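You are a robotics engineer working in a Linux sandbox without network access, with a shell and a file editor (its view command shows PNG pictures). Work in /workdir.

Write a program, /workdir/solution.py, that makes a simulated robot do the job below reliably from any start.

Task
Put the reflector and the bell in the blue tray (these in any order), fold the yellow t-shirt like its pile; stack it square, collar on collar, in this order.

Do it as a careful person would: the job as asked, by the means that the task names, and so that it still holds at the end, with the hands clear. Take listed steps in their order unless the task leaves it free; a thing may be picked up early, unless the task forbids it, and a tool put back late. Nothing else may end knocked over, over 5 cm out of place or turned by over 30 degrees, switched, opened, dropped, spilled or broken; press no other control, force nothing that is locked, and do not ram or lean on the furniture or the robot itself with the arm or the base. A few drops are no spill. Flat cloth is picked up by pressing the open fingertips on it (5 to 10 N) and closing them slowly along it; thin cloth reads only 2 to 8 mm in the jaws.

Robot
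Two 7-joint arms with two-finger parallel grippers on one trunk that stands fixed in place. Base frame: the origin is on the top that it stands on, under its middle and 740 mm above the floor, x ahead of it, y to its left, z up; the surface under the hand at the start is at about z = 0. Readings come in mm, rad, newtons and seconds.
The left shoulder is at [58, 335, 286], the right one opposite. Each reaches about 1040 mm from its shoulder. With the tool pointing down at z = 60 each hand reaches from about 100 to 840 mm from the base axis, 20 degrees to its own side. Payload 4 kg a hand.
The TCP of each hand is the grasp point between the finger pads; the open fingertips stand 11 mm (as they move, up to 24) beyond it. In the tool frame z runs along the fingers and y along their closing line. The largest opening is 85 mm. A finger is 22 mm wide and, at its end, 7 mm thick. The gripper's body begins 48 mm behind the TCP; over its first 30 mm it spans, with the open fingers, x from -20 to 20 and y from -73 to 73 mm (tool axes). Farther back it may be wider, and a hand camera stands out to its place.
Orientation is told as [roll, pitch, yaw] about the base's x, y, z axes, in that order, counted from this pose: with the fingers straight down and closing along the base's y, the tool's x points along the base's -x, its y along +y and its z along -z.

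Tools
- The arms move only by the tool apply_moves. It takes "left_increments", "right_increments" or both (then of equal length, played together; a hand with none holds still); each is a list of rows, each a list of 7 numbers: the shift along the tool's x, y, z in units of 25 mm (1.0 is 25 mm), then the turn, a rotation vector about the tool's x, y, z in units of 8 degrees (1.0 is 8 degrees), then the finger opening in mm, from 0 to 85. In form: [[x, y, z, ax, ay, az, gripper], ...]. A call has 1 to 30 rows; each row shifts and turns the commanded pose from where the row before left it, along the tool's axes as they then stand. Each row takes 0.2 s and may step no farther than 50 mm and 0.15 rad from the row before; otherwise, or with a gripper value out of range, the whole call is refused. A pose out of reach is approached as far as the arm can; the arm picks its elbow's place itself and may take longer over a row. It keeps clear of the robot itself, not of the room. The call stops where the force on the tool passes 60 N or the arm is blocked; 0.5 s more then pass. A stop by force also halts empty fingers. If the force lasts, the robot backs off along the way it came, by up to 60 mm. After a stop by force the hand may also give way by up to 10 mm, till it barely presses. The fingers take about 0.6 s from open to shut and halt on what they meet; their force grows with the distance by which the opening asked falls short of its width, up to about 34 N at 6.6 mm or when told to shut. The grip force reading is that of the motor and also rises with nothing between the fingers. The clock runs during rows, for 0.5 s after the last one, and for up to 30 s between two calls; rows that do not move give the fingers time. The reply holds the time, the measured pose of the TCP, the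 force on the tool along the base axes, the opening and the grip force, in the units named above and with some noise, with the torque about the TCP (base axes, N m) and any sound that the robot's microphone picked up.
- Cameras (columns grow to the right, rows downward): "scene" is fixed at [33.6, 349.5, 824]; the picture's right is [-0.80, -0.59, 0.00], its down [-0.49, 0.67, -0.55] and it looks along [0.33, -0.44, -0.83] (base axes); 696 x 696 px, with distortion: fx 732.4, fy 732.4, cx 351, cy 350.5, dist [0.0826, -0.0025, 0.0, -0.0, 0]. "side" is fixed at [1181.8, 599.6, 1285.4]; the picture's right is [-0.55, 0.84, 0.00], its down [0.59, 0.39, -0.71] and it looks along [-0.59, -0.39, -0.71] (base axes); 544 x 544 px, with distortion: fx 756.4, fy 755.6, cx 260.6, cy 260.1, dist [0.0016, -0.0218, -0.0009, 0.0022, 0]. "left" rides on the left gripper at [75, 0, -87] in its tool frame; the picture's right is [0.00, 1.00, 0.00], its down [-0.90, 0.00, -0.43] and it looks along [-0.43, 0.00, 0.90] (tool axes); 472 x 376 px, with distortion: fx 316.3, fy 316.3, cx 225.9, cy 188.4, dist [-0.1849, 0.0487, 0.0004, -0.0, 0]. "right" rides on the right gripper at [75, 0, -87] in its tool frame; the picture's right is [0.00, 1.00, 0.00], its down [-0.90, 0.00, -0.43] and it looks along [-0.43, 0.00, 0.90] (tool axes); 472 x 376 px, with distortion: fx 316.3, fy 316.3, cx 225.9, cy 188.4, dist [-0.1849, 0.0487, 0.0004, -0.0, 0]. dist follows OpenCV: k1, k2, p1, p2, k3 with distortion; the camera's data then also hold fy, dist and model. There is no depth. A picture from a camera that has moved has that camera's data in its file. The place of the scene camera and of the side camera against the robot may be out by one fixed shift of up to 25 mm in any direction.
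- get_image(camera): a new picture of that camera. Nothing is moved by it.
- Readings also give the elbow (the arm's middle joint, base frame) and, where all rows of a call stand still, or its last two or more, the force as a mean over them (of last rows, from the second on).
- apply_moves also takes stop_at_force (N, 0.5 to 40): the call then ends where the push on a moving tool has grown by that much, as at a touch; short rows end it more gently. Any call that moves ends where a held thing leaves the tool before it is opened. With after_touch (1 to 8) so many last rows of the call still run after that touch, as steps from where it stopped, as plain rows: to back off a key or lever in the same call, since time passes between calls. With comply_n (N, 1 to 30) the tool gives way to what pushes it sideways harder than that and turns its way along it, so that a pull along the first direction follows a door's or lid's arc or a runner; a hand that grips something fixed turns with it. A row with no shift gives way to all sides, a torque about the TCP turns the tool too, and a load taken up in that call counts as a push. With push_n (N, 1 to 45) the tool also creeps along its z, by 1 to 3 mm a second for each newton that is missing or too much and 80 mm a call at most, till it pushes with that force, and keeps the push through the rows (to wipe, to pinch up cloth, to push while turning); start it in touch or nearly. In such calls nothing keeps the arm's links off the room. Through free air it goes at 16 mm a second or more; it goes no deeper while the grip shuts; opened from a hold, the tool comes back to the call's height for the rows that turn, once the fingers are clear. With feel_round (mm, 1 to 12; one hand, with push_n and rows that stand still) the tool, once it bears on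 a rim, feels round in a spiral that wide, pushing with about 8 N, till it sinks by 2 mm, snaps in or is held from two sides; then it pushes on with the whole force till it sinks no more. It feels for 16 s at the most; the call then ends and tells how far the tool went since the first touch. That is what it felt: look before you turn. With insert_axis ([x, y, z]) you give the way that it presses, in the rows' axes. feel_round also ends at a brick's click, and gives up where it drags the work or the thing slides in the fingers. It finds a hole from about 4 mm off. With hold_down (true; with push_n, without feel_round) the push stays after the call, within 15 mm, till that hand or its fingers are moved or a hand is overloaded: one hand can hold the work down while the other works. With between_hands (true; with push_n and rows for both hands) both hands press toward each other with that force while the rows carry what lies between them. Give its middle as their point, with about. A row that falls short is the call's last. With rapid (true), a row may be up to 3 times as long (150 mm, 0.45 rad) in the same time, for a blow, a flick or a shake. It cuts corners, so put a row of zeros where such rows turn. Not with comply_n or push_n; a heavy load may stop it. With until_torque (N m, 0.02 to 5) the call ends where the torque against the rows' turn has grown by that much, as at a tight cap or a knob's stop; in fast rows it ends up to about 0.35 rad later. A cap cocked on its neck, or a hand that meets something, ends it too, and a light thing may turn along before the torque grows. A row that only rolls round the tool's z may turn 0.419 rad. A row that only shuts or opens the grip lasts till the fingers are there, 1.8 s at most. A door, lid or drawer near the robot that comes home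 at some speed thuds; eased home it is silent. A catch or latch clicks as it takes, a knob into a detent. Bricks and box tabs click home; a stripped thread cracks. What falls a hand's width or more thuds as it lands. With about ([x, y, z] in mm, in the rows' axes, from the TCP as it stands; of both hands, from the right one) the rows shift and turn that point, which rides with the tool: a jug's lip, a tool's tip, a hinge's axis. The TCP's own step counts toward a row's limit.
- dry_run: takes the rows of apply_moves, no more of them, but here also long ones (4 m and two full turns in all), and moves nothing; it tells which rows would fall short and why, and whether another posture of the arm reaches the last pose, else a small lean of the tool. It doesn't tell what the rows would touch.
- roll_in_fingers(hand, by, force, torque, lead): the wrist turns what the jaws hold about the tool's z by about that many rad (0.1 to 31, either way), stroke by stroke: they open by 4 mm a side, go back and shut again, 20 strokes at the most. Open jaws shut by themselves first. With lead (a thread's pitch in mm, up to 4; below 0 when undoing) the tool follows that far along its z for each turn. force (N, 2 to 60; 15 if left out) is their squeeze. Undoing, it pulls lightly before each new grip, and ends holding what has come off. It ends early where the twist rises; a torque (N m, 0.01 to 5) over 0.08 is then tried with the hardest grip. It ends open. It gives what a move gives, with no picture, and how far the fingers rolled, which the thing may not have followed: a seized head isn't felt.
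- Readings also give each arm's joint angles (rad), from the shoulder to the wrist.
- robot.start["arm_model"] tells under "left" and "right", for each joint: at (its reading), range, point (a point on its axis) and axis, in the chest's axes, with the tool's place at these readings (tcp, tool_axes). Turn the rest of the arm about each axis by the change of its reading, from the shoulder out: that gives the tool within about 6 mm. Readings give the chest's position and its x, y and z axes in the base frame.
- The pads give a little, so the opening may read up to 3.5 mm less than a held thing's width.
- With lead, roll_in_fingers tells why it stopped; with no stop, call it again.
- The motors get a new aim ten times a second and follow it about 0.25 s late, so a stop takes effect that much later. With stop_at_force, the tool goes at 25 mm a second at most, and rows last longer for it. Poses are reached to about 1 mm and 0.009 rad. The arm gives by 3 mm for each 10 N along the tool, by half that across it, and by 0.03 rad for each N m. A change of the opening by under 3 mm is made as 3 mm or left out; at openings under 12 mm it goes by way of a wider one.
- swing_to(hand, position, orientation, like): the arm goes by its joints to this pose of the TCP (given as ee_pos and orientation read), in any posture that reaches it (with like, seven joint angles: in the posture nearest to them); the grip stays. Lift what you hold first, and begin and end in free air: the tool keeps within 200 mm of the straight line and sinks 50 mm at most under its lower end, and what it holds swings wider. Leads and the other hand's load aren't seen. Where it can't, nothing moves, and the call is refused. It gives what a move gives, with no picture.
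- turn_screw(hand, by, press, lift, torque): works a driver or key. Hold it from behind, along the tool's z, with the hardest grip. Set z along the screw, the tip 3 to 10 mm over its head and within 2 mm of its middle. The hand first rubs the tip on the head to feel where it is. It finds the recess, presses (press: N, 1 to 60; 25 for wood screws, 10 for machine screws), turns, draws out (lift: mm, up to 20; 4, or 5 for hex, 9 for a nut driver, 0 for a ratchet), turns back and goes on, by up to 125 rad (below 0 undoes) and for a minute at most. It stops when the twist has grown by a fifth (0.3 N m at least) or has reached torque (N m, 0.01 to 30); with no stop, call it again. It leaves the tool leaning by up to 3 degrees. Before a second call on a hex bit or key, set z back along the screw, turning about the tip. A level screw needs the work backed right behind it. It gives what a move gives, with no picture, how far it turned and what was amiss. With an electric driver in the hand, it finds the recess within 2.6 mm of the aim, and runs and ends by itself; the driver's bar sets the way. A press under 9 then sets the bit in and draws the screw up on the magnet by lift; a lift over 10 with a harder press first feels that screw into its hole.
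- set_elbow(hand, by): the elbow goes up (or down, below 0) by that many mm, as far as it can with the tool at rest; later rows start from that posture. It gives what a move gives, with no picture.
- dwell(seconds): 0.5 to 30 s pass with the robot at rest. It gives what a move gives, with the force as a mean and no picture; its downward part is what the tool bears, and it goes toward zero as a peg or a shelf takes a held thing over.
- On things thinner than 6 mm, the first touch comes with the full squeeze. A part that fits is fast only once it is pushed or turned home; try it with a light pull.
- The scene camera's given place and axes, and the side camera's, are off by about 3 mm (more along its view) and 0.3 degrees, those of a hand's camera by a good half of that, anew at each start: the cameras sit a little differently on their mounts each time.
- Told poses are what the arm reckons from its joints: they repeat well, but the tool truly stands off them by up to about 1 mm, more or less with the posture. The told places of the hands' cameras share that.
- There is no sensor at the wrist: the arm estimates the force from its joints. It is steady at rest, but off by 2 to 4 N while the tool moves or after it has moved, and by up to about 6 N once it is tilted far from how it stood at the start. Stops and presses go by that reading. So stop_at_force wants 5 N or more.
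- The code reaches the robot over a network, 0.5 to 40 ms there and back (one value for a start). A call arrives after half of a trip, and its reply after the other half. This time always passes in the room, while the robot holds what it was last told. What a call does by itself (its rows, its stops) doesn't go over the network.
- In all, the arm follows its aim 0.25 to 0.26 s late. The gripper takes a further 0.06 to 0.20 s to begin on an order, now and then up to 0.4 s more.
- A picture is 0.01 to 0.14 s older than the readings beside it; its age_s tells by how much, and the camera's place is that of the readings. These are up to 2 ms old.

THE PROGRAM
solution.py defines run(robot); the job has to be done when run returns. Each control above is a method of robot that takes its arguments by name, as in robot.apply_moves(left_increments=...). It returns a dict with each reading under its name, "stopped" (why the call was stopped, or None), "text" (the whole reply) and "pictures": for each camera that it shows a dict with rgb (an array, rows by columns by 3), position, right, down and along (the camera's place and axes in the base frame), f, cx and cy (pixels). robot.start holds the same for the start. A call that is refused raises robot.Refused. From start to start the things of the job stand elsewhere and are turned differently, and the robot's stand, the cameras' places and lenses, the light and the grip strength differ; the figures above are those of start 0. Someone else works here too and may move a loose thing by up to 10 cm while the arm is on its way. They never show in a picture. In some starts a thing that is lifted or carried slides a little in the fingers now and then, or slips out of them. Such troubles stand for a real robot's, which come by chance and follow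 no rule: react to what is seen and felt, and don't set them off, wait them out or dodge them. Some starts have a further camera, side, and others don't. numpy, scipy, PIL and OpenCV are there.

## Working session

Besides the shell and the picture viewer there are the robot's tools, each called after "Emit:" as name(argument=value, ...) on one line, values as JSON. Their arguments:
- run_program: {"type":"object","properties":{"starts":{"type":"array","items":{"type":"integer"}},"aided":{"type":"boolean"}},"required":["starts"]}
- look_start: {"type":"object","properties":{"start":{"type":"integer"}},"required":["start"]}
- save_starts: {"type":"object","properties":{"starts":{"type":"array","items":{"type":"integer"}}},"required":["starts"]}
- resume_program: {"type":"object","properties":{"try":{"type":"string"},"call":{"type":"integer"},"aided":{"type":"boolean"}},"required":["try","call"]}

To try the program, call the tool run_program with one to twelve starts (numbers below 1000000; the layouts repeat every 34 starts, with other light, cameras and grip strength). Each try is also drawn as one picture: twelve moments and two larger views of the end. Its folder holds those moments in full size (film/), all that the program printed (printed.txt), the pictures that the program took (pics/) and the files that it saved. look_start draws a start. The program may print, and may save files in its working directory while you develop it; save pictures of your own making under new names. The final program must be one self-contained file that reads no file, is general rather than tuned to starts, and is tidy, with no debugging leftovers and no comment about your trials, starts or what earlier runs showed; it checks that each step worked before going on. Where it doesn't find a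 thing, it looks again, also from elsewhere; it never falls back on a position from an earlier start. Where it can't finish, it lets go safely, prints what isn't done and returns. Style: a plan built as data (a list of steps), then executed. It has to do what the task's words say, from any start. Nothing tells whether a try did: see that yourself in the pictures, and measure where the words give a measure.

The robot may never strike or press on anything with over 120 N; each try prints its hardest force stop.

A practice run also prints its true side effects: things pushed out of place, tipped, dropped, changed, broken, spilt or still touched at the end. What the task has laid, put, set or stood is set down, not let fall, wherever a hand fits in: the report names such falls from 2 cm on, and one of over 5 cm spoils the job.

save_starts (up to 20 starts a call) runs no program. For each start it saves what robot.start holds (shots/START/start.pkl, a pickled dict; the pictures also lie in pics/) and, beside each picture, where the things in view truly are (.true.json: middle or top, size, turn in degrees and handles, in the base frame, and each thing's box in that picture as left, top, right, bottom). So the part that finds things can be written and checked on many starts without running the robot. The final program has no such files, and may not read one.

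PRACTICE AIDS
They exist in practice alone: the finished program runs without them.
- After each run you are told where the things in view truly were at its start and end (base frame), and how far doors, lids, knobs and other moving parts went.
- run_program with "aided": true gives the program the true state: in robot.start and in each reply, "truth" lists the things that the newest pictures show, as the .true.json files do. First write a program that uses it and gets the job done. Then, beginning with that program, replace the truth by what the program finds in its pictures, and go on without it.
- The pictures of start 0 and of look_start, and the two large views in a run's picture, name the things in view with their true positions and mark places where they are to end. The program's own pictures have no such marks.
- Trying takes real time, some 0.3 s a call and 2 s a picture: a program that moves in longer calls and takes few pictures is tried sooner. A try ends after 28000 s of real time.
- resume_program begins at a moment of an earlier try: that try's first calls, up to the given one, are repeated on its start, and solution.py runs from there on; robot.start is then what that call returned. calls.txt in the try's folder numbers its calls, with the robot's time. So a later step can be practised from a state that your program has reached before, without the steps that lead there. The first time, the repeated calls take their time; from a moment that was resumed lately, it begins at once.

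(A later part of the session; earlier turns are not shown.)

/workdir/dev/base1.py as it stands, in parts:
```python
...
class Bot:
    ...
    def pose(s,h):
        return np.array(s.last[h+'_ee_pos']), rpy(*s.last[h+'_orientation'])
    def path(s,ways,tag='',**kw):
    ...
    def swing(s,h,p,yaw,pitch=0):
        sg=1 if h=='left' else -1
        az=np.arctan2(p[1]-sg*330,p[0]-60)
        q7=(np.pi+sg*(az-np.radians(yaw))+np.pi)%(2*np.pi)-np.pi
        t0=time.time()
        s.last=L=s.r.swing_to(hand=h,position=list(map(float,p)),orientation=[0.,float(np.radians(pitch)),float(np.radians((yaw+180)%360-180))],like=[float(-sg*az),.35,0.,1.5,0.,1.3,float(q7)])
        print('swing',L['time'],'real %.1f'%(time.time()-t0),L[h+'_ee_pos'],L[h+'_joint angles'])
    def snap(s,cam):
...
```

View /workdir/view/m.jpg

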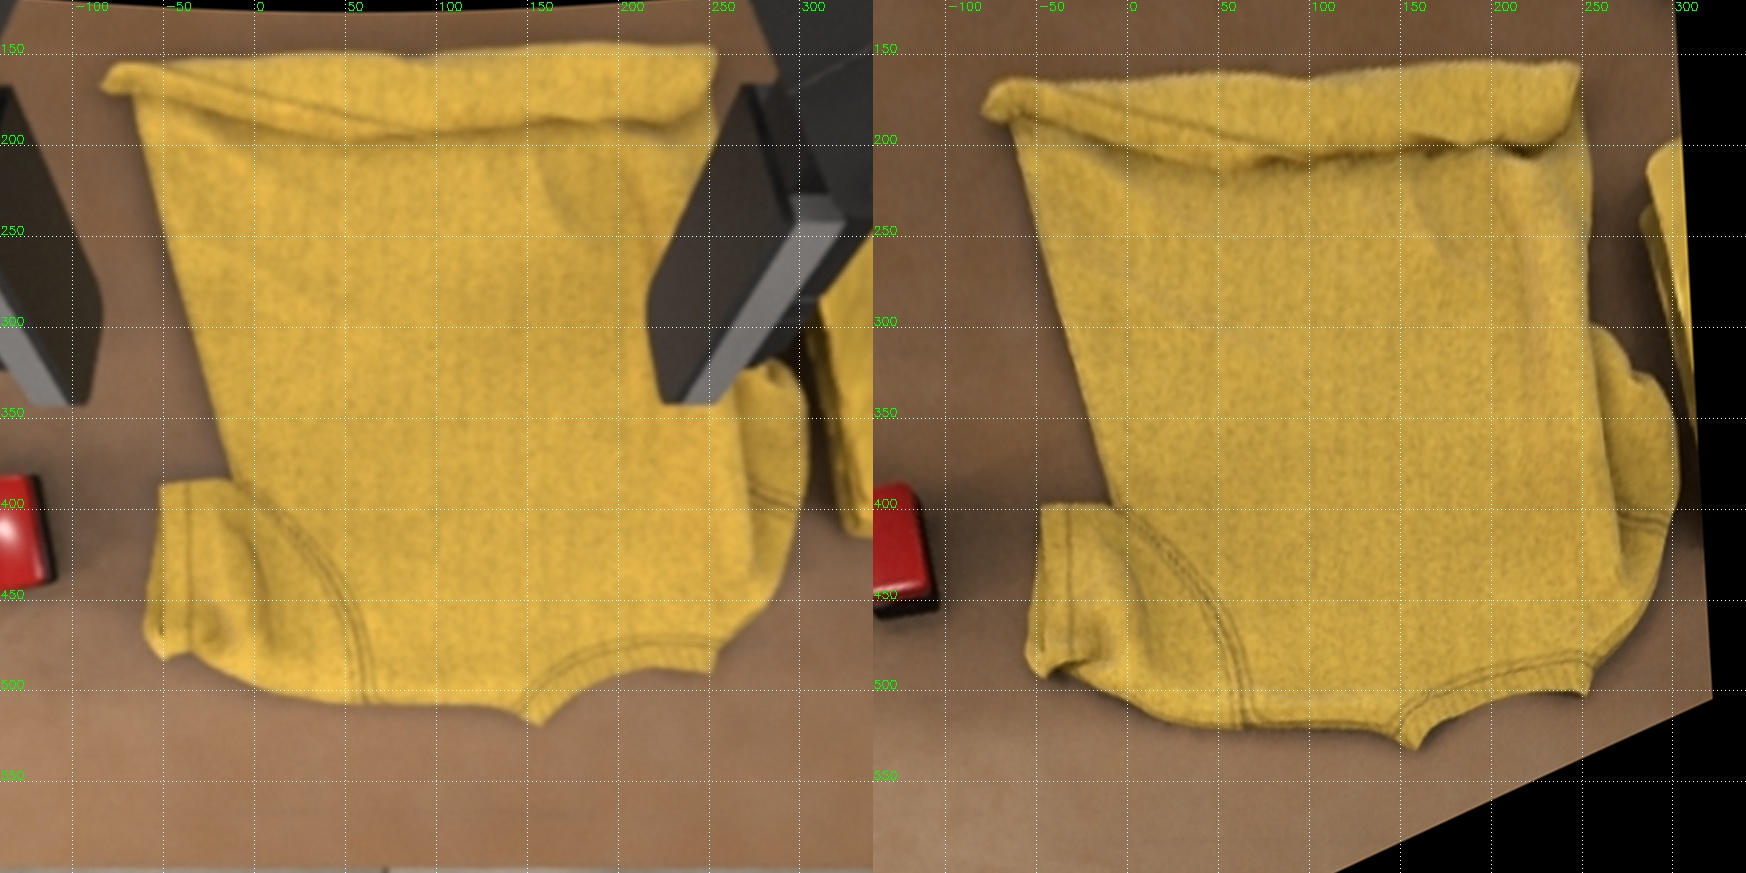

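```bash
cd /workdir; mkdir -p src; cat > src/a_head.py <<'E'
"""Put the reflector and the bell in the tray, fold the t-shirt and stack it on its pile.

Lengths are in mm and angles in rad, in the robot's base frame. A hand's pose is the array
(x, y, z, yaw, lean_x, lean_y): the place of the shut fingertips, the turn about the vertical,
and the angle by which the fingers point away from straight down, as a vector on the table.
"""
import itertools
from dataclasses import dataclass, field

import cv2
import numpy as np
from scipy import ndimage
from scipy.spatial.transform import Rotation

HANDS = ("left", "right")
SIDE = {"left": 1.0, "right": -1.0}
OTHER = {"left": "right", "right": "left"}


class Setback(Exception):
    """A step did not go as planned; the scene has to be looked at again."""


def unit(v):
    v = np.asarray(v, float)
    return v / np.maximum(np.linalg.norm(v, axis=-1, keepdims=True), 1e-9)


def heading(angle):
    return np.stack([np.cos(angle), np.sin(angle)], -1)


def bearing(v):
    v = np.asarray(v, float)
    return np.arctan2(v[..., 1], v[..., 0])


def across(v):
    """A vector on the table, turned left by a right angle."""
    v = np.asarray(v, float)
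    return np.stack([-v[..., 1], v[..., 0]], -1)


def wrap(angle, period=2 * np.pi):
    return (angle + period / 2) % period - period / 2


def over(value):
    return np.maximum(value, 0.0)


def at_height(xy, z):
    return np.array([xy[0], xy[1], z], float)


@dataclass
class Box:
    """An upright box on the table: its length lies along the direction angle."""
    middle: np.ndarray
    angle: float
    length: float
    width: float
    height: float = 0.0

    def local(self, xy):
        d = np.asarray(xy, float)[..., :2] - self.middle
        axis = heading(self.angle)
        return np.stack([d @ axis, d @ across(axis)], -1)

    def point(self, along, aside=0.0):
        axis = heading(self.angle)
        return self.middle + np.multiply.outer(along, axis) + np.multiply.outer(aside, across(axis))

    def corners(self):
        return self.point(np.array([1, 1, -1, -1]) * self.length / 2, np.array([1, -1, -1, 1]) * self.width / 2)

    def distance(self, xy):
        """Distance from the outline; negative inside."""
        d = np.abs(self.local(xy)) - [self.length / 2, self.width / 2]
        return np.linalg.norm(over(d), axis=-1) + np.minimum(d.max(-1), 0)
E
cat > src/b_arm.py <<'E'


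# ---------------------------------------------------------------- the arms' geometry

TOOL_DOWN = np.diag([-1.0, 1.0, -1.0])
UPPER_ARM, FOREARM, WRIST_TO_TCP, TCP_TO_TIP = 421.0, 314.0, 309.5, 24.0
SHOULDER = {hand: np.array([60.0, 330.0 * SIDE[hand], 286.0]) for hand in HANDS}
# Balls (x, y, z, radius) that cover a hand, in its tool frame; the first are the fingers.
HAND_BALLS = np.array([
    (0, 0, 0, 24), (0, 36, -45, 31), (0, -36, -45, 31), (0, 0, -95, 45), (-45, 0, -95, 32), (75, 0, -87, 27),
    (55, 22, -175, 34), (55, -22, -175, 34), (0, 0, -160, 44), (0, 0, -235, 50), (0, 0, -310, 58)], float)
ARM_RADII = np.concatenate([HAND_BALLS[:, 3], [52, 52, 52, 65, 60, 58, 58, 58]])
COLUMN_BALLS = {hand: np.array([(*SHOULDER[hand][:2], z, r) for z, r in
                                ((30, 50), (90, 50), (150, 50), (215, 54), (286, 60))]) for hand in HANDS}
MAST_BALLS = np.array([(0, 0, 25, 55), (0, 0, 75, 58)] + [(-15, 0, z, 40) for z in range(130, 900, 60)], float)
PITCHES = np.radians(np.arange(-52.5, 53, 7.5))
ROLLS = np.radians([-36, -24, -12, 0, 12, 24, 36])
TOO_TIGHT = 30.0


def tool_axes(pose):
    """The tool's axes, as the columns of a matrix, for any array of poses."""
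    flat = np.reshape(pose, (-1, 6))
    zero = np.zeros(len(flat))
    lean = Rotation.from_rotvec(np.stack([flat[:, 5], -flat[:, 4], zero], -1)).as_matrix()
    yaw = Rotation.from_rotvec(np.stack([zero, zero, flat[:, 3]], -1)).as_matrix()
    return (lean @ yaw @ TOOL_DOWN).reshape(np.shape(pose)[:-1] + (3, 3))


def tcp_of(pose):
    return pose[..., :3] - TCP_TO_TIP * tool_axes(pose)[..., 2]


def easy_yaw(hand, xy):
    """The yaw that leaves the last joint in the middle of its range."""
    return bearing(np.asarray(xy)[..., :2] - SHOULDER[hand][:2]) + SIDE[hand] * np.pi


def pose_from_reading(hand, reading):
    axes = Rotation.from_euler("xyz", reading[hand + "_orientation"]).as_matrix() @ TOOL_DOWN
    tip = np.array(reading[hand + "_ee_pos"]) + TCP_TO_TIP * axes[:, 2]
    lean = unit(axes[:2, 2]) * np.arccos(np.clip(-axes[2, 2], -1, 1))
    upright = Rotation.from_rotvec([-lean[1], lean[0], 0]).as_matrix() @ axes
    rough = easy_yaw(hand, tip) - SIDE[hand] * reading[hand + "_joint angles"][6]
    return np.array([*tip, rough + wrap(bearing(-upright[:2, 0]) - rough), *lean])


def posture(hand, pose):
    """The arm with its elbow up: joint angles, shoulder-to-wrist distance and covering balls."""
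    axes = tool_axes(pose)
    tool_x, tool_z = axes[..., 0], axes[..., 2]
    tcp = pose[..., :3] - TCP_TO_TIP * tool_z
    wrist = tcp - WRIST_TO_TCP * tool_z
    reach = wrist - SHOULDER[hand]
    span = np.linalg.norm(reach, axis=-1)
    held = np.clip(span, 200, UPPER_ARM + FOREARM - 1)
    swing = bearing(reach)
    out = np.concatenate([heading(swing), np.zeros(swing.shape + (1,))], -1)
    aside = np.cross([0.0, 0.0, 1.0], out)
    lift = (np.arctan2(np.hypot(reach[..., 0], reach[..., 1]), reach[..., 2])
            - np.arccos((UPPER_ARM ** 2 + held ** 2 - FOREARM ** 2) / (2 * UPPER_ARM * held)))
    bend = np.arccos((held ** 2 - UPPER_ARM ** 2 - FOREARM ** 2) / (2 * UPPER_ARM * FOREARM))
    elbow = SHOULDER[hand] + UPPER_ARM * (np.sin(lift)[..., None] * out + np.cos(lift)[..., None] * [0, 0, 1.0])
    fore = unit(wrist - elbow)
    twist = np.arctan2((tool_z * aside).sum(-1), (tool_z * np.cross(aside, fore)).sum(-1))
    nod = np.arccos(np.clip((fore * tool_z).sum(-1), -1, 1))
    hinge = unit(np.cross(fore, tool_z))
    rough = pose[..., 3] - swing - SIDE[hand] * np.pi
    exact = np.arctan2((tool_x * hinge).sum(-1), (tool_x * np.cross(tool_z, hinge)).sum(-1))
    roll = rough + wrap(exact - rough)
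    joints = np.stack([-SIDE[hand] * swing, lift, 0 * lift, bend, twist, nod, -SIDE[hand] * roll], -1)
    links = ([wrist + k * (elbow - wrist) for k in (0.25, 0.5, 0.75, 1.0)]
             + [elbow + k * (SHOULDER[hand] - elbow) for k in (0.2, 0.4, 0.6, 0.8)])
    balls = np.concatenate([tcp[..., None, :] + np.swapaxes(axes @ HAND_BALLS[:, :3].T, -1, -2),
                            np.stack(links, -2)], -2)
    return joints, span, balls


def gap(balls, radii, others, other_radii):
    """The least distance between two sets of balls."""
    a, b = balls.astype(np.float32), others.astype(np.float32)
    squared = (a * a).sum(-1)[..., :, None] + (b * b).sum(-1)[..., None, :] - 2 * a @ np.swapaxes(b, -1, -2)
    return (np.sqrt(over(squared)) - (radii[:, None] + other_radii).astype(np.float32)).min((-1, -2))


def crowding(clearance, wanted):
    return (over(wanted - clearance) / wanted) ** 2 * 10 + over(-clearance) * 4


def strain(hand, pose, boxes):
    """How near poses come to joint limits, singular postures and fixed things; also the arm's balls."""
    joints, span, balls = posture(hand, pose)
    lift, twist, nod, roll = joints[..., 1], joints[..., 4], joints[..., 5], joints[..., 6]
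    cost = 10 * ((over(275 - span) / 18) ** 2 + (over(span - 690) / 20) ** 2 + (over(0.2 - lift) / 0.1) ** 2
                 + (over(0.55 - nod) / 0.12) ** 2 + (over(nod - 1.75) / 0.12) ** 2
                 + (over(np.abs(twist) - 0.8) / 0.3) ** 2 + (over(np.abs(roll) - 2.3) / 0.25) ** 2)
    fixed = np.concatenate([MAST_BALLS, COLUMN_BALLS[OTHER[hand]]])
    own, count = COLUMN_BALLS[hand], len(HAND_BALLS)
    cost += crowding(gap(balls, ARM_RADII, fixed[:, :3], fixed[:, 3]), 20)
    cost += crowding(gap(balls[..., :count, :], ARM_RADII[:count], own[:, :3], own[:, 3]), 20)
    body, radii = balls[..., 1:count, :], ARM_RADII[1:count]
    room = body[..., 2] - radii
    for box in boxes:
        room = np.minimum(room, np.hypot(over(box.distance(body)), over(body[..., 2] - box.height)) - radii)
    return cost + crowding(room.min(-1), 10), balls


@dataclass
class Track:
    """Where one hand's fingertips go, and what is asked of the hand's orientation on the way."""
    points: np.ndarray
    level: list                 # at which points both fingertips have to be equally high
    closing: float = 0.0        # the wished direction of the closing line at the first point
    insist: float = 0.0         # how much that direction matters
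    turns: list = None          # the hand's turn since the first point
    leans: np.ndarray = None    # the wished lean
    poses: dict = field(default_factory=dict)   # whole poses that are fixed, by index


class Choices:
    """All orientations that a hand could take along a track, with their own cost."""

    def __init__(self, hand, track, boxes):
        points = np.asarray(track.points, float)
        count = len(points)
        turns = np.zeros(count) if track.turns is None else np.asarray(track.turns, float)
        wished = np.zeros((count, 2)) if track.leans is None else np.asarray(track.leans, float)
        if track.poses:
            index, pose = next(iter(track.poses.items()))
            yaws = np.array([pose[3] - turns[index]])
        else:
            easy = easy_yaw(hand, points[0])
            yaws = easy + wrap(track.closing + np.pi / 2 - easy, np.pi / 12) + np.arange(-10, 11) * np.pi / 12
        self.first = track.insist * np.sin(yaws + np.pi / 2 - track.closing) ** 2
        self.first += 0.15 * (yaws - easy_yaw(hand, points[0])) ** 2
        self.poses, self.costs, self.balls = [], [], []
        for k, point in enumerate(points):
            tilts = np.array(list(itertools.product(PITCHES, [0.0] if track.level[k] else ROLLS)))
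            yaw = (yaws + turns[k])[:, None]
            poses = np.zeros((len(yaws), len(tilts), 6))
            poses[..., :3], poses[..., 3] = point, yaw
            poses[..., 4:] = tilts[:, :1] * heading(yaw) + tilts[:, 1:] * across(heading(yaw))
            if k in track.poses:
                poses = np.array(track.poses[k])[None, None]
            cost, balls = strain(hand, poses, boxes)
            weight = 9.0 if track.level[k] else 2.0
            cost = cost + weight * ((poses[..., 4:] - wished[k]) ** 2).sum(-1)
            self.poses.append(poses)
            self.costs.append(cost * (k not in track.poses))
            self.balls.append(balls)

    def best(self, other=None):
        """The cheapest smooth choice beside the other arm's balls: poses, balls, own cost, crowding."""
        total, links, meeting = self.first[:, None], [], []
        for k, poses in enumerate(self.poses):
            meeting.append(0 * self.costs[k] if other is None
                           else crowding(gap(self.balls[k], ARM_RADII, other[k], ARM_RADII), 35))
            if k:
                change = poses[:, :, None, 4:] - self.poses[k - 1][:, None, :, 4:]
                options = total[:, None, :] + 4.0 * (change ** 2).sum(-1)
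                links.append(options.argmin(-1))
                total = options.min(-1)
            total = total + self.costs[k] + meeting[k]
        yaw, tilt = np.unravel_index(total.argmin(), total.shape)
        cost, chosen = total[yaw, tilt], [tilt]
        for link in reversed(links):
            chosen.insert(0, link[yaw, chosen[0]])
        met = sum(m[yaw, t] for m, t in zip(meeting, chosen))
        return (np.array([p[yaw, t] for p, t in zip(self.poses, chosen)]),
                [b[yaw, t] for b, t in zip(self.balls, chosen)], cost - met, met)


def orient(tracks, boxes, resting=None):
    """Poses for the hands along their tracks (a hand without one rests), and the cost per point."""
    choices = {hand: Choices(hand, track, boxes) for hand, track in tracks.items()}
    count = len(next(iter(tracks.values())).points)
    if len(tracks) == 1:
        (hand, choice), = choices.items()
        still = None if resting is None else [posture(OTHER[hand], resting[OTHER[hand]])[2]] * count
        poses, _, cost, met = choice.best(still)
        return {hand: poses}, (cost + met) / count
    results = []
    for hand in HANDS:
        picked = {hand: choices[hand].best()}
        for _ in range(3):
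            hand = OTHER[hand]
            picked[hand] = choices[hand].best(picked[OTHER[hand]][1])
        results.append(({h: picked[h][0] for h in HANDS},
                        (sum(picked[h][2] for h in HANDS) + picked[hand][3]) / count))
    return min(results, key=lambda result: result[1])


def worst_strain(paths, boxes):
    """The highest strain of both arms along paths of equal length, between their points too."""
    fine = {hand: np.concatenate([p[:1]] + [np.linspace(a, b, 4)[1:] for a, b in zip(p, p[1:])])
            for hand, p in paths.items()}
    cost, balls = zip(*(strain(hand, fine[hand], boxes) for hand in HANDS))
    return float((np.maximum(*cost) + crowding(gap(balls[0], ARM_RADII, balls[1], ARM_RADII), 35)).max())
E
cat > dev/t_model.py <<'E'
exec(open('src/a_head.py').read()+open('src/b_arm.py').read())
import pickle,time
np.set_printoptions(precision=2,suppress=True,linewidth=200)
for r in [dict(p=[450.3,-299.8,280],o=[0,0,-np.pi/2],q=[-0.059,0.236,-0.164,1.682,0.037,1.227,1.456],h='right'),
 dict(p=[449.9,330.2,279.9],o=[0,0,1.92],q=[-0.169,0.236,-0.209,1.684,0.052,1.227,1.168],h='left'),
 dict(p=[280.3,274.8,136.9],o=[0.002,0.208,2.227],q=[-0.435,0.054,-0.464,2.534,-0.323,0.449,1.171],h='left'),
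 dict(p=[415.7,99.3,105.4],o=[0,.206,-.911],q=[0.541,0.808,-0.403,1.412,0.105,0.934,1.347],h='right'),
 dict(p=[421.9,66.2,247.9],o=[0,0,-3.136],q=[0.258,0.436,-0.536,1.564,0.225,1.201,-0.841],h='left'),
 dict(p=[330.3,179.5,259.8],o=[0,.442,0],q=[-0.326,0.592,-1.086,1.648,0.216,1.539,2.328],h='left'),]:
    h=r['h']; P=pose_from_reading(h,{h+'_orientation':r['o'],h+'_ee_pos':r['p'],h+'_joint angles':r['q']})
    j,s,b=posture(h,P); print(h,P,j,np.array(r['q']),s,strain(h,P,[])[0])
t=time.time()
pts=np.array([(520,0,100),(520,0,2),(540,0,250),(560,0,450),(420,0,300),(280,0,150),(130,0,8),(130,0,100)],float)
for yc in (60,150,-300):
  P,c=orient({h:Track(pts+[0,yc+SIDE[h]*155,0],[0,1,0,0,0,0,1,0]) for h in HANDS},[])
  print(yc,c,worst_strain(P,[]),time.time()-t)
  for h in HANDS: print(h,np.degrees(P[h][:,3:]).round().tolist())
E
python3 dev/t_model.py
```

```text
right [ 450.3  -299.8   256.     -1.57    0.      0.  ] [0.08 0.23 0.   1.69 0.   1.23 1.49] [-0.06  0.24 -0.16  1.68  0.04  1.23  1.46] 495.33663300830074 0.0
left [449.9  330.2  255.9    1.92   0.     0.  ] [-0.    0.23  0.    1.69  0.    1.22  1.22] [-0.17  0.24 -0.21  1.68  0.05  1.23  1.17] 494.03806533505076 0.0
left [283.29 270.84 113.42   2.23   0.13  -0.17] [ 0.02  0.04  0.    2.55 -0.38  0.45  1.23] [-0.43  0.05 -0.46  2.53 -0.32  0.45  1.17] 238.11735147325638 74.41923193160574
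right [412.69 103.18  81.91  -0.91  -0.13   0.16] [0.77 0.76 0.   1.42 0.25 0.95 1.61] [ 0.54  0.81 -0.4   1.41  0.1   0.93  1.35] 560.765660879342 0.0
left [421.9   66.2  223.9    3.15   0.     0.  ] [ 0.63  0.38  0.    1.58  0.    1.18 -0.64] [ 0.26  0.44 -0.54  1.56  0.23  1.2  -0.84] 523.6602047129417 0.0
left [320.03 179.5  238.11   0.    -0.44   0.  ] [ 0.36  0.36  0.    1.67 -0.15  1.53  2.82] [-0.33  0.59 -1.09  1.65  0.22  1.54  2.33] 499.0979550665734 43.70613525498503
60 0.7145172190687303 0.520756279942969 0.4008336067199707
left [[150.0, -0.0, 0.0], [150.0, -0.0, 0.0], [150.0, -0.0, 0.0], [150.0, 12.0, 7.0], [150.0, -6.0, 4.0], [150.0, -13.0, 8.0], [150.0, -26.0, 15.0], [150.0, -19.0, 11.0]]
right [[-120.0, 0.0, -0.0], [-120.0, 0.0, -0.0], [-120.0, 4.0, 6.0], [-120.0, 7.0, 13.0], [-120.0, 4.0, 6.0], [-120.0, 0.0, -0.0], [-120.0, -7.0, -13.0], [-120.0, -4.0, -6.0]]
150 1.0779986094418255 0.6463663578033447 0.7980725765228271
left [[165.0, -0.0, 0.0], [165.0, -0.0, 0.0], [165.0, -0.0, 0.0], [165.0, 10.0, 10.0], [165.0, -7.0, 2.0], [165.0, -14.0, 4.0], [165.0, -36.0, 10.0], [165.0, -36.0, 10.0]]
right [[-120.0, 0.0, -0.0], [-120.0, 0.0, -0.0], [-120.0, 4.0, 6.0], [-120.0, 18.0, 7.0], [-120.0, 4.0, 6.0], [-120.0, 0.0, -0.0], [-120.0, -4.0, -6.0], [-120.0, -4.0, -6.0]]
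-300 0.7383566207684725 0.07868722569838353 1.1896686553955078
left [[135.0, 5.0, -5.0], [135.0, 5.0, -5.0], [135.0, 11.0, -11.0], [135.0, 21.0, -21.0], [135.0, 11.0, -11.0], [135.0, 5.0, -5.0], [135.0, -0.0, 0.0], [135.0, -0.0, 0.0]]
right [[-255.0, -0.0, 0.0], [-255.0, -0.0, 0.0], [-255.0, -0.0, 0.0], [-255.0, 12.0, 3.0], [-255.0, -2.0, 7.0], [-255.0, -4.0, 14.0], [-255.0, -8.0, 29.0], [-255.0, -6.0, 22.0]]
```

```bash
cd /workdir; ls; ls dev src runs; cat src/a_head.py; cat src/b_arm.py
```

```text
dev
pics
runs
shots
solution.py
src
start0
view
dev:
base0.py
base1.py
e1.py
e2.py
e3.py
e4.py
maps.py
mont.py
overview.py
t_model.py
util.py

runs:
003_start0
004_start0
004_start22
005_start14
006_start0
006_start14
007_start1
007_start10
007_start14
007_start16

src:
a_head.py
b_arm.py
"""Put the reflector and the bell in the tray, fold the t-shirt and stack it on its pile.

Lengths are in mm and angles in rad, in the robot's base frame. A hand's pose is the array
(x, y, z, yaw, lean_x, lean_y): the place of the shut fingertips, the turn about the vertical,
and the angle by which the fingers point away from straight down, as a vector on the table.
"""
import itertools
from dataclasses import dataclass, field

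import cv2
import numpy as np
from scipy import ndimage
from scipy.spatial.transform import Rotation

HANDS = ("left", "right")
SIDE = {"left": 1.0, "right": -1.0}
OTHER = {"left": "right", "right": "left"}


class Setback(Exception):
    """A step did not go as planned; the scene has to be looked at again."""


def unit(v):
    v = np.asarray(v, float)
    return v / np.maximum(np.linalg.norm(v, axis=-1, keepdims=True), 1e-9)


def heading(angle):
    return np.stack([np.cos(angle), np.sin(angle)], -1)


def bearing(v):
    v = np.asarray(v, float)
    return np.arctan2(v[..., 1], v[..., 0])


def across(v):
    """A vector on the table, turned left by a right angle."""
    v = np.asarray(v, float)
    return np.stack([-v[..., 1], v[..., 0]], -1)


def wrap(angle, period=2 * np.pi):
    return (angle + period / 2) % period - period / 2


def over(value):
    return np.maximum(value, 0.0)


def at_height(xy, z):
    return np.array([xy[0], xy[1], z], float)


@dataclass
class Box:
    """An upright box on the table: its length lies along the direction angle."""
    middle: np.ndarray
    angle: float
    length: float
    width: float
    height: float = 0.0

    def local(self, xy):
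        d = np.asarray(xy, float)[..., :2] - self.middle
        axis = heading(self.angle)
        return np.stack([d @ axis, d @ across(axis)], -1)

    def point(self, along, aside=0.0):
        axis = heading(self.angle)
        return self.middle + np.multiply.outer(along, axis) + np.multiply.outer(aside, across(axis))

    def corners(self):
        return self.point(np.array([1, 1, -1, -1]) * self.length / 2, np.array([1, -1, -1, 1]) * self.width / 2)

    def distance(self, xy):
        """Distance from the outline; negative inside."""
        d = np.abs(self.local(xy)) - [self.length / 2, self.width / 2]
        return np.linalg.norm(over(d), axis=-1) + np.minimum(d.max(-1), 0)


# ---------------------------------------------------------------- the arms' geometry

TOOL_DOWN = np.diag([-1.0, 1.0, -1.0])
UPPER_ARM, FOREARM, WRIST_TO_TCP, TCP_TO_TIP = 421.0, 314.0, 309.5, 24.0
SHOULDER = {hand: np.array([60.0, 330.0 * SIDE[hand], 286.0]) for hand in HANDS}
# Balls (x, y, z, radius) that cover a hand, in its tool frame; the first are the fingers.
HAND_BALLS = np.array([
    (0, 0, 0, 24), (0, 36, -45, 31), (0, -36, -45, 31), (0, 0, -95, 45), (-45, 0, -95, 32), (75, 0, -87, 27),
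    (55, 22, -175, 34), (55, -22, -175, 34), (0, 0, -160, 44), (0, 0, -235, 50), (0, 0, -310, 58)], float)
ARM_RADII = np.concatenate([HAND_BALLS[:, 3], [52, 52, 52, 65, 60, 58, 58, 58]])
COLUMN_BALLS = {hand: np.array([(*SHOULDER[hand][:2], z, r) for z, r in
                                ((30, 50), (90, 50), (150, 50), (215, 54), (286, 60))]) for hand in HANDS}
MAST_BALLS = np.array([(0, 0, 25, 55), (0, 0, 75, 58)] + [(-15, 0, z, 40) for z in range(130, 900, 60)], float)
PITCHES = np.radians(np.arange(-52.5, 53, 7.5))
ROLLS = np.radians([-36, -24, -12, 0, 12, 24, 36])
TOO_TIGHT = 30.0


def tool_axes(pose):
    """The tool's axes, as the columns of a matrix, for any array of poses."""
    flat = np.reshape(pose, (-1, 6))
    zero = np.zeros(len(flat))
    lean = Rotation.from_rotvec(np.stack([flat[:, 5], -flat[:, 4], zero], -1)).as_matrix()
    yaw = Rotation.from_rotvec(np.stack([zero, zero, flat[:, 3]], -1)).as_matrix()
    return (lean @ yaw @ TOOL_DOWN).reshape(np.shape(pose)[:-1] + (3, 3))


def tcp_of(pose):
    return pose[..., :3] - TCP_TO_TIP * tool_axes(pose)[..., 2]


def easy_yaw(hand, xy):
    """The yaw that leaves the last joint in the middle of its range."""
    return bearing(np.asarray(xy)[..., :2] - SHOULDER[hand][:2]) + SIDE[hand] * np.pi


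def pose_from_reading(hand, reading):
    axes = Rotation.from_euler("xyz", reading[hand + "_orientation"]).as_matrix() @ TOOL_DOWN
    tip = np.array(reading[hand + "_ee_pos"]) + TCP_TO_TIP * axes[:, 2]
    lean = unit(axes[:2, 2]) * np.arccos(np.clip(-axes[2, 2], -1, 1))
    upright = Rotation.from_rotvec([-lean[1], lean[0], 0]).as_matrix() @ axes
    rough = easy_yaw(hand, tip) - SIDE[hand] * reading[hand + "_joint angles"][6]
    return np.array([*tip, rough + wrap(bearing(-upright[:2, 0]) - rough), *lean])


def posture(hand, pose):
    """The arm with its elbow up: joint angles, shoulder-to-wrist distance and covering balls."""
    axes = tool_axes(pose)
    tool_x, tool_z = axes[..., 0], axes[..., 2]
    tcp = pose[..., :3] - TCP_TO_TIP * tool_z
    wrist = tcp - WRIST_TO_TCP * tool_z
    reach = wrist - SHOULDER[hand]
    span = np.linalg.norm(reach, axis=-1)
    held = np.clip(span, 200, UPPER_ARM + FOREARM - 1)
    swing = bearing(reach)
    out = np.concatenate([heading(swing), np.zeros(swing.shape + (1,))], -1)
    aside = np.cross([0.0, 0.0, 1.0], out)
    lift = (np.arctan2(np.hypot(reach[..., 0], reach[..., 1]), reach[..., 2])
            - np.arccos((UPPER_ARM ** 2 + held ** 2 - FOREARM ** 2) / (2 * UPPER_ARM * held)))
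    bend = np.arccos((held ** 2 - UPPER_ARM ** 2 - FOREARM ** 2) / (2 * UPPER_ARM * FOREARM))
    elbow = SHOULDER[hand] + UPPER_ARM * (np.sin(lift)[..., None] * out + np.cos(lift)[..., None] * [0, 0, 1.0])
    fore = unit(wrist - elbow)
    twist = np.arctan2((tool_z * aside).sum(-1), (tool_z * np.cross(aside, fore)).sum(-1))
    nod = np.arccos(np.clip((fore * tool_z).sum(-1), -1, 1))
    hinge = unit(np.cross(fore, tool_z))
    rough = pose[..., 3] - swing - SIDE[hand] * np.pi
    exact = np.arctan2((tool_x * hinge).sum(-1), (tool_x * np.cross(tool_z, hinge)).sum(-1))
    roll = rough + wrap(exact - rough)
    joints = np.stack([-SIDE[hand] * swing, lift, 0 * lift, bend, twist, nod, -SIDE[hand] * roll], -1)
    links = ([wrist + k * (elbow - wrist) for k in (0.25, 0.5, 0.75, 1.0)]
             + [elbow + k * (SHOULDER[hand] - elbow) for k in (0.2, 0.4, 0.6, 0.8)])
    balls = np.concatenate([tcp[..., None, :] + np.swapaxes(axes @ HAND_BALLS[:, :3].T, -1, -2),
                            np.stack(links, -2)], -2)
    return joints, span, balls


def gap(balls, radii, others, other_radii):
    """The least distance between two sets of balls."""
    a, b = balls.astype(np.float32), others.astype(np.float32)
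    squared = (a * a).sum(-1)[..., :, None] + (b * b).sum(-1)[..., None, :] - 2 * a @ np.swapaxes(b, -1, -2)
    return (np.sqrt(over(squared)) - (radii[:, None] + other_radii).astype(np.float32)).min((-1, -2))


def crowding(clearance, wanted):
    return (over(wanted - clearance) / wanted) ** 2 * 10 + over(-clearance) * 4


def strain(hand, pose, boxes):
    """How near poses come to joint limits, singular postures and fixed things; also the arm's balls."""
    joints, span, balls = posture(hand, pose)
    lift, twist, nod, roll = joints[..., 1], joints[..., 4], joints[..., 5], joints[..., 6]
    cost = 10 * ((over(275 - span) / 18) ** 2 + (over(span - 690) / 20) ** 2 + (over(0.2 - lift) / 0.1) ** 2
                 + (over(0.55 - nod) / 0.12) ** 2 + (over(nod - 1.75) / 0.12) ** 2
                 + (over(np.abs(twist) - 0.8) / 0.3) ** 2 + (over(np.abs(roll) - 2.3) / 0.25) ** 2)
    fixed = np.concatenate([MAST_BALLS, COLUMN_BALLS[OTHER[hand]]])
    own, count = COLUMN_BALLS[hand], len(HAND_BALLS)
    cost += crowding(gap(balls, ARM_RADII, fixed[:, :3], fixed[:, 3]), 20)
    cost += crowding(gap(balls[..., :count, :], ARM_RADII[:count], own[:, :3], own[:, 3]), 20)
    body, radii = balls[..., 1:count, :], ARM_RADII[1:count]
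    room = body[..., 2] - radii
    for box in boxes:
        room = np.minimum(room, np.hypot(over(box.distance(body)), over(body[..., 2] - box.height)) - radii)
    return cost + crowding(room.min(-1), 10), balls


@dataclass
class Track:
    """Where one hand's fingertips go, and what is asked of the hand's orientation on the way."""
    points: np.ndarray
    level: list                 # at which points both fingertips have to be equally high
    closing: float = 0.0        # the wished direction of the closing line at the first point
    insist: float = 0.0         # how much that direction matters
    turns: list = None          # the hand's turn since the first point
    leans: np.ndarray = None    # the wished lean
    poses: dict = field(default_factory=dict)   # whole poses that are fixed, by index


class Choices:
    """All orientations that a hand could take along a track, with their own cost."""

    def __init__(self, hand, track, boxes):
        points = np.asarray(track.points, float)
        count = len(points)
        turns = np.zeros(count) if track.turns is None else np.asarray(track.turns, float)
        wished = np.zeros((count, 2)) if track.leans is None else np.asarray(track.leans, float)
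        if track.poses:
            index, pose = next(iter(track.poses.items()))
            yaws = np.array([pose[3] - turns[index]])
        else:
            easy = easy_yaw(hand, points[0])
            yaws = easy + wrap(track.closing + np.pi / 2 - easy, np.pi / 12) + np.arange(-10, 11) * np.pi / 12
        self.first = track.insist * np.sin(yaws + np.pi / 2 - track.closing) ** 2
        self.first += 0.15 * (yaws - easy_yaw(hand, points[0])) ** 2
        self.poses, self.costs, self.balls = [], [], []
        for k, point in enumerate(points):
            tilts = np.array(list(itertools.product(PITCHES, [0.0] if track.level[k] else ROLLS)))
            yaw = (yaws + turns[k])[:, None]
            poses = np.zeros((len(yaws), len(tilts), 6))
            poses[..., :3], poses[..., 3] = point, yaw
            poses[..., 4:] = tilts[:, :1] * heading(yaw) + tilts[:, 1:] * across(heading(yaw))
            if k in track.poses:
                poses = np.array(track.poses[k])[None, None]
            cost, balls = strain(hand, poses, boxes)
            weight = 9.0 if track.level[k] else 2.0
            cost = cost + weight * ((poses[..., 4:] - wished[k]) ** 2).sum(-1)
            self.poses.append(poses)
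            self.costs.append(cost * (k not in track.poses))
            self.balls.append(balls)

    def best(self, other=None):
        """The cheapest smooth choice beside the other arm's balls: poses, balls, own cost, crowding."""
        total, links, meeting = self.first[:, None], [], []
        for k, poses in enumerate(self.poses):
            meeting.append(0 * self.costs[k] if other is None
                           else crowding(gap(self.balls[k], ARM_RADII, other[k], ARM_RADII), 35))
            if k:
                change = poses[:, :, None, 4:] - self.poses[k - 1][:, None, :, 4:]
                options = total[:, None, :] + 4.0 * (change ** 2).sum(-1)
                links.append(options.argmin(-1))
                total = options.min(-1)
            total = total + self.costs[k] + meeting[k]
        yaw, tilt = np.unravel_index(total.argmin(), total.shape)
        cost, chosen = total[yaw, tilt], [tilt]
        for link in reversed(links):
            chosen.insert(0, link[yaw, chosen[0]])
        met = sum(m[yaw, t] for m, t in zip(meeting, chosen))
        return (np.array([p[yaw, t] for p, t in zip(self.poses, chosen)]),
                [b[yaw, t] for b, t in zip(self.balls, chosen)], cost - met, met)


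def orient(tracks, boxes, resting=None):
    """Poses for the hands along their tracks (a hand without one rests), and the cost per point."""
    choices = {hand: Choices(hand, track, boxes) for hand, track in tracks.items()}
    count = len(next(iter(tracks.values())).points)
    if len(tracks) == 1:
        (hand, choice), = choices.items()
        still = None if resting is None else [posture(OTHER[hand], resting[OTHER[hand]])[2]] * count
        poses, _, cost, met = choice.best(still)
        return {hand: poses}, (cost + met) / count
    results = []
    for hand in HANDS:
        picked = {hand: choices[hand].best()}
        for _ in range(3):
            hand = OTHER[hand]
            picked[hand] = choices[hand].best(picked[OTHER[hand]][1])
        results.append(({h: picked[h][0] for h in HANDS},
                        (sum(picked[h][2] for h in HANDS) + picked[hand][3]) / count))
    return min(results, key=lambda result: result[1])


def worst_strain(paths, boxes):
    """The highest strain of both arms along paths of equal length, between their points too."""
    fine = {hand: np.concatenate([p[:1]] + [np.linspace(a, b, 4)[1:] for a, b in zip(p, p[1:])])
            for hand, p in paths.items()}
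    cost, balls = zip(*(strain(hand, fine[hand], boxes) for hand in HANDS))
    return float((np.maximum(*cost) + crowding(gap(balls[0], ARM_RADII, balls[1], ARM_RADII), 35)).max())
```

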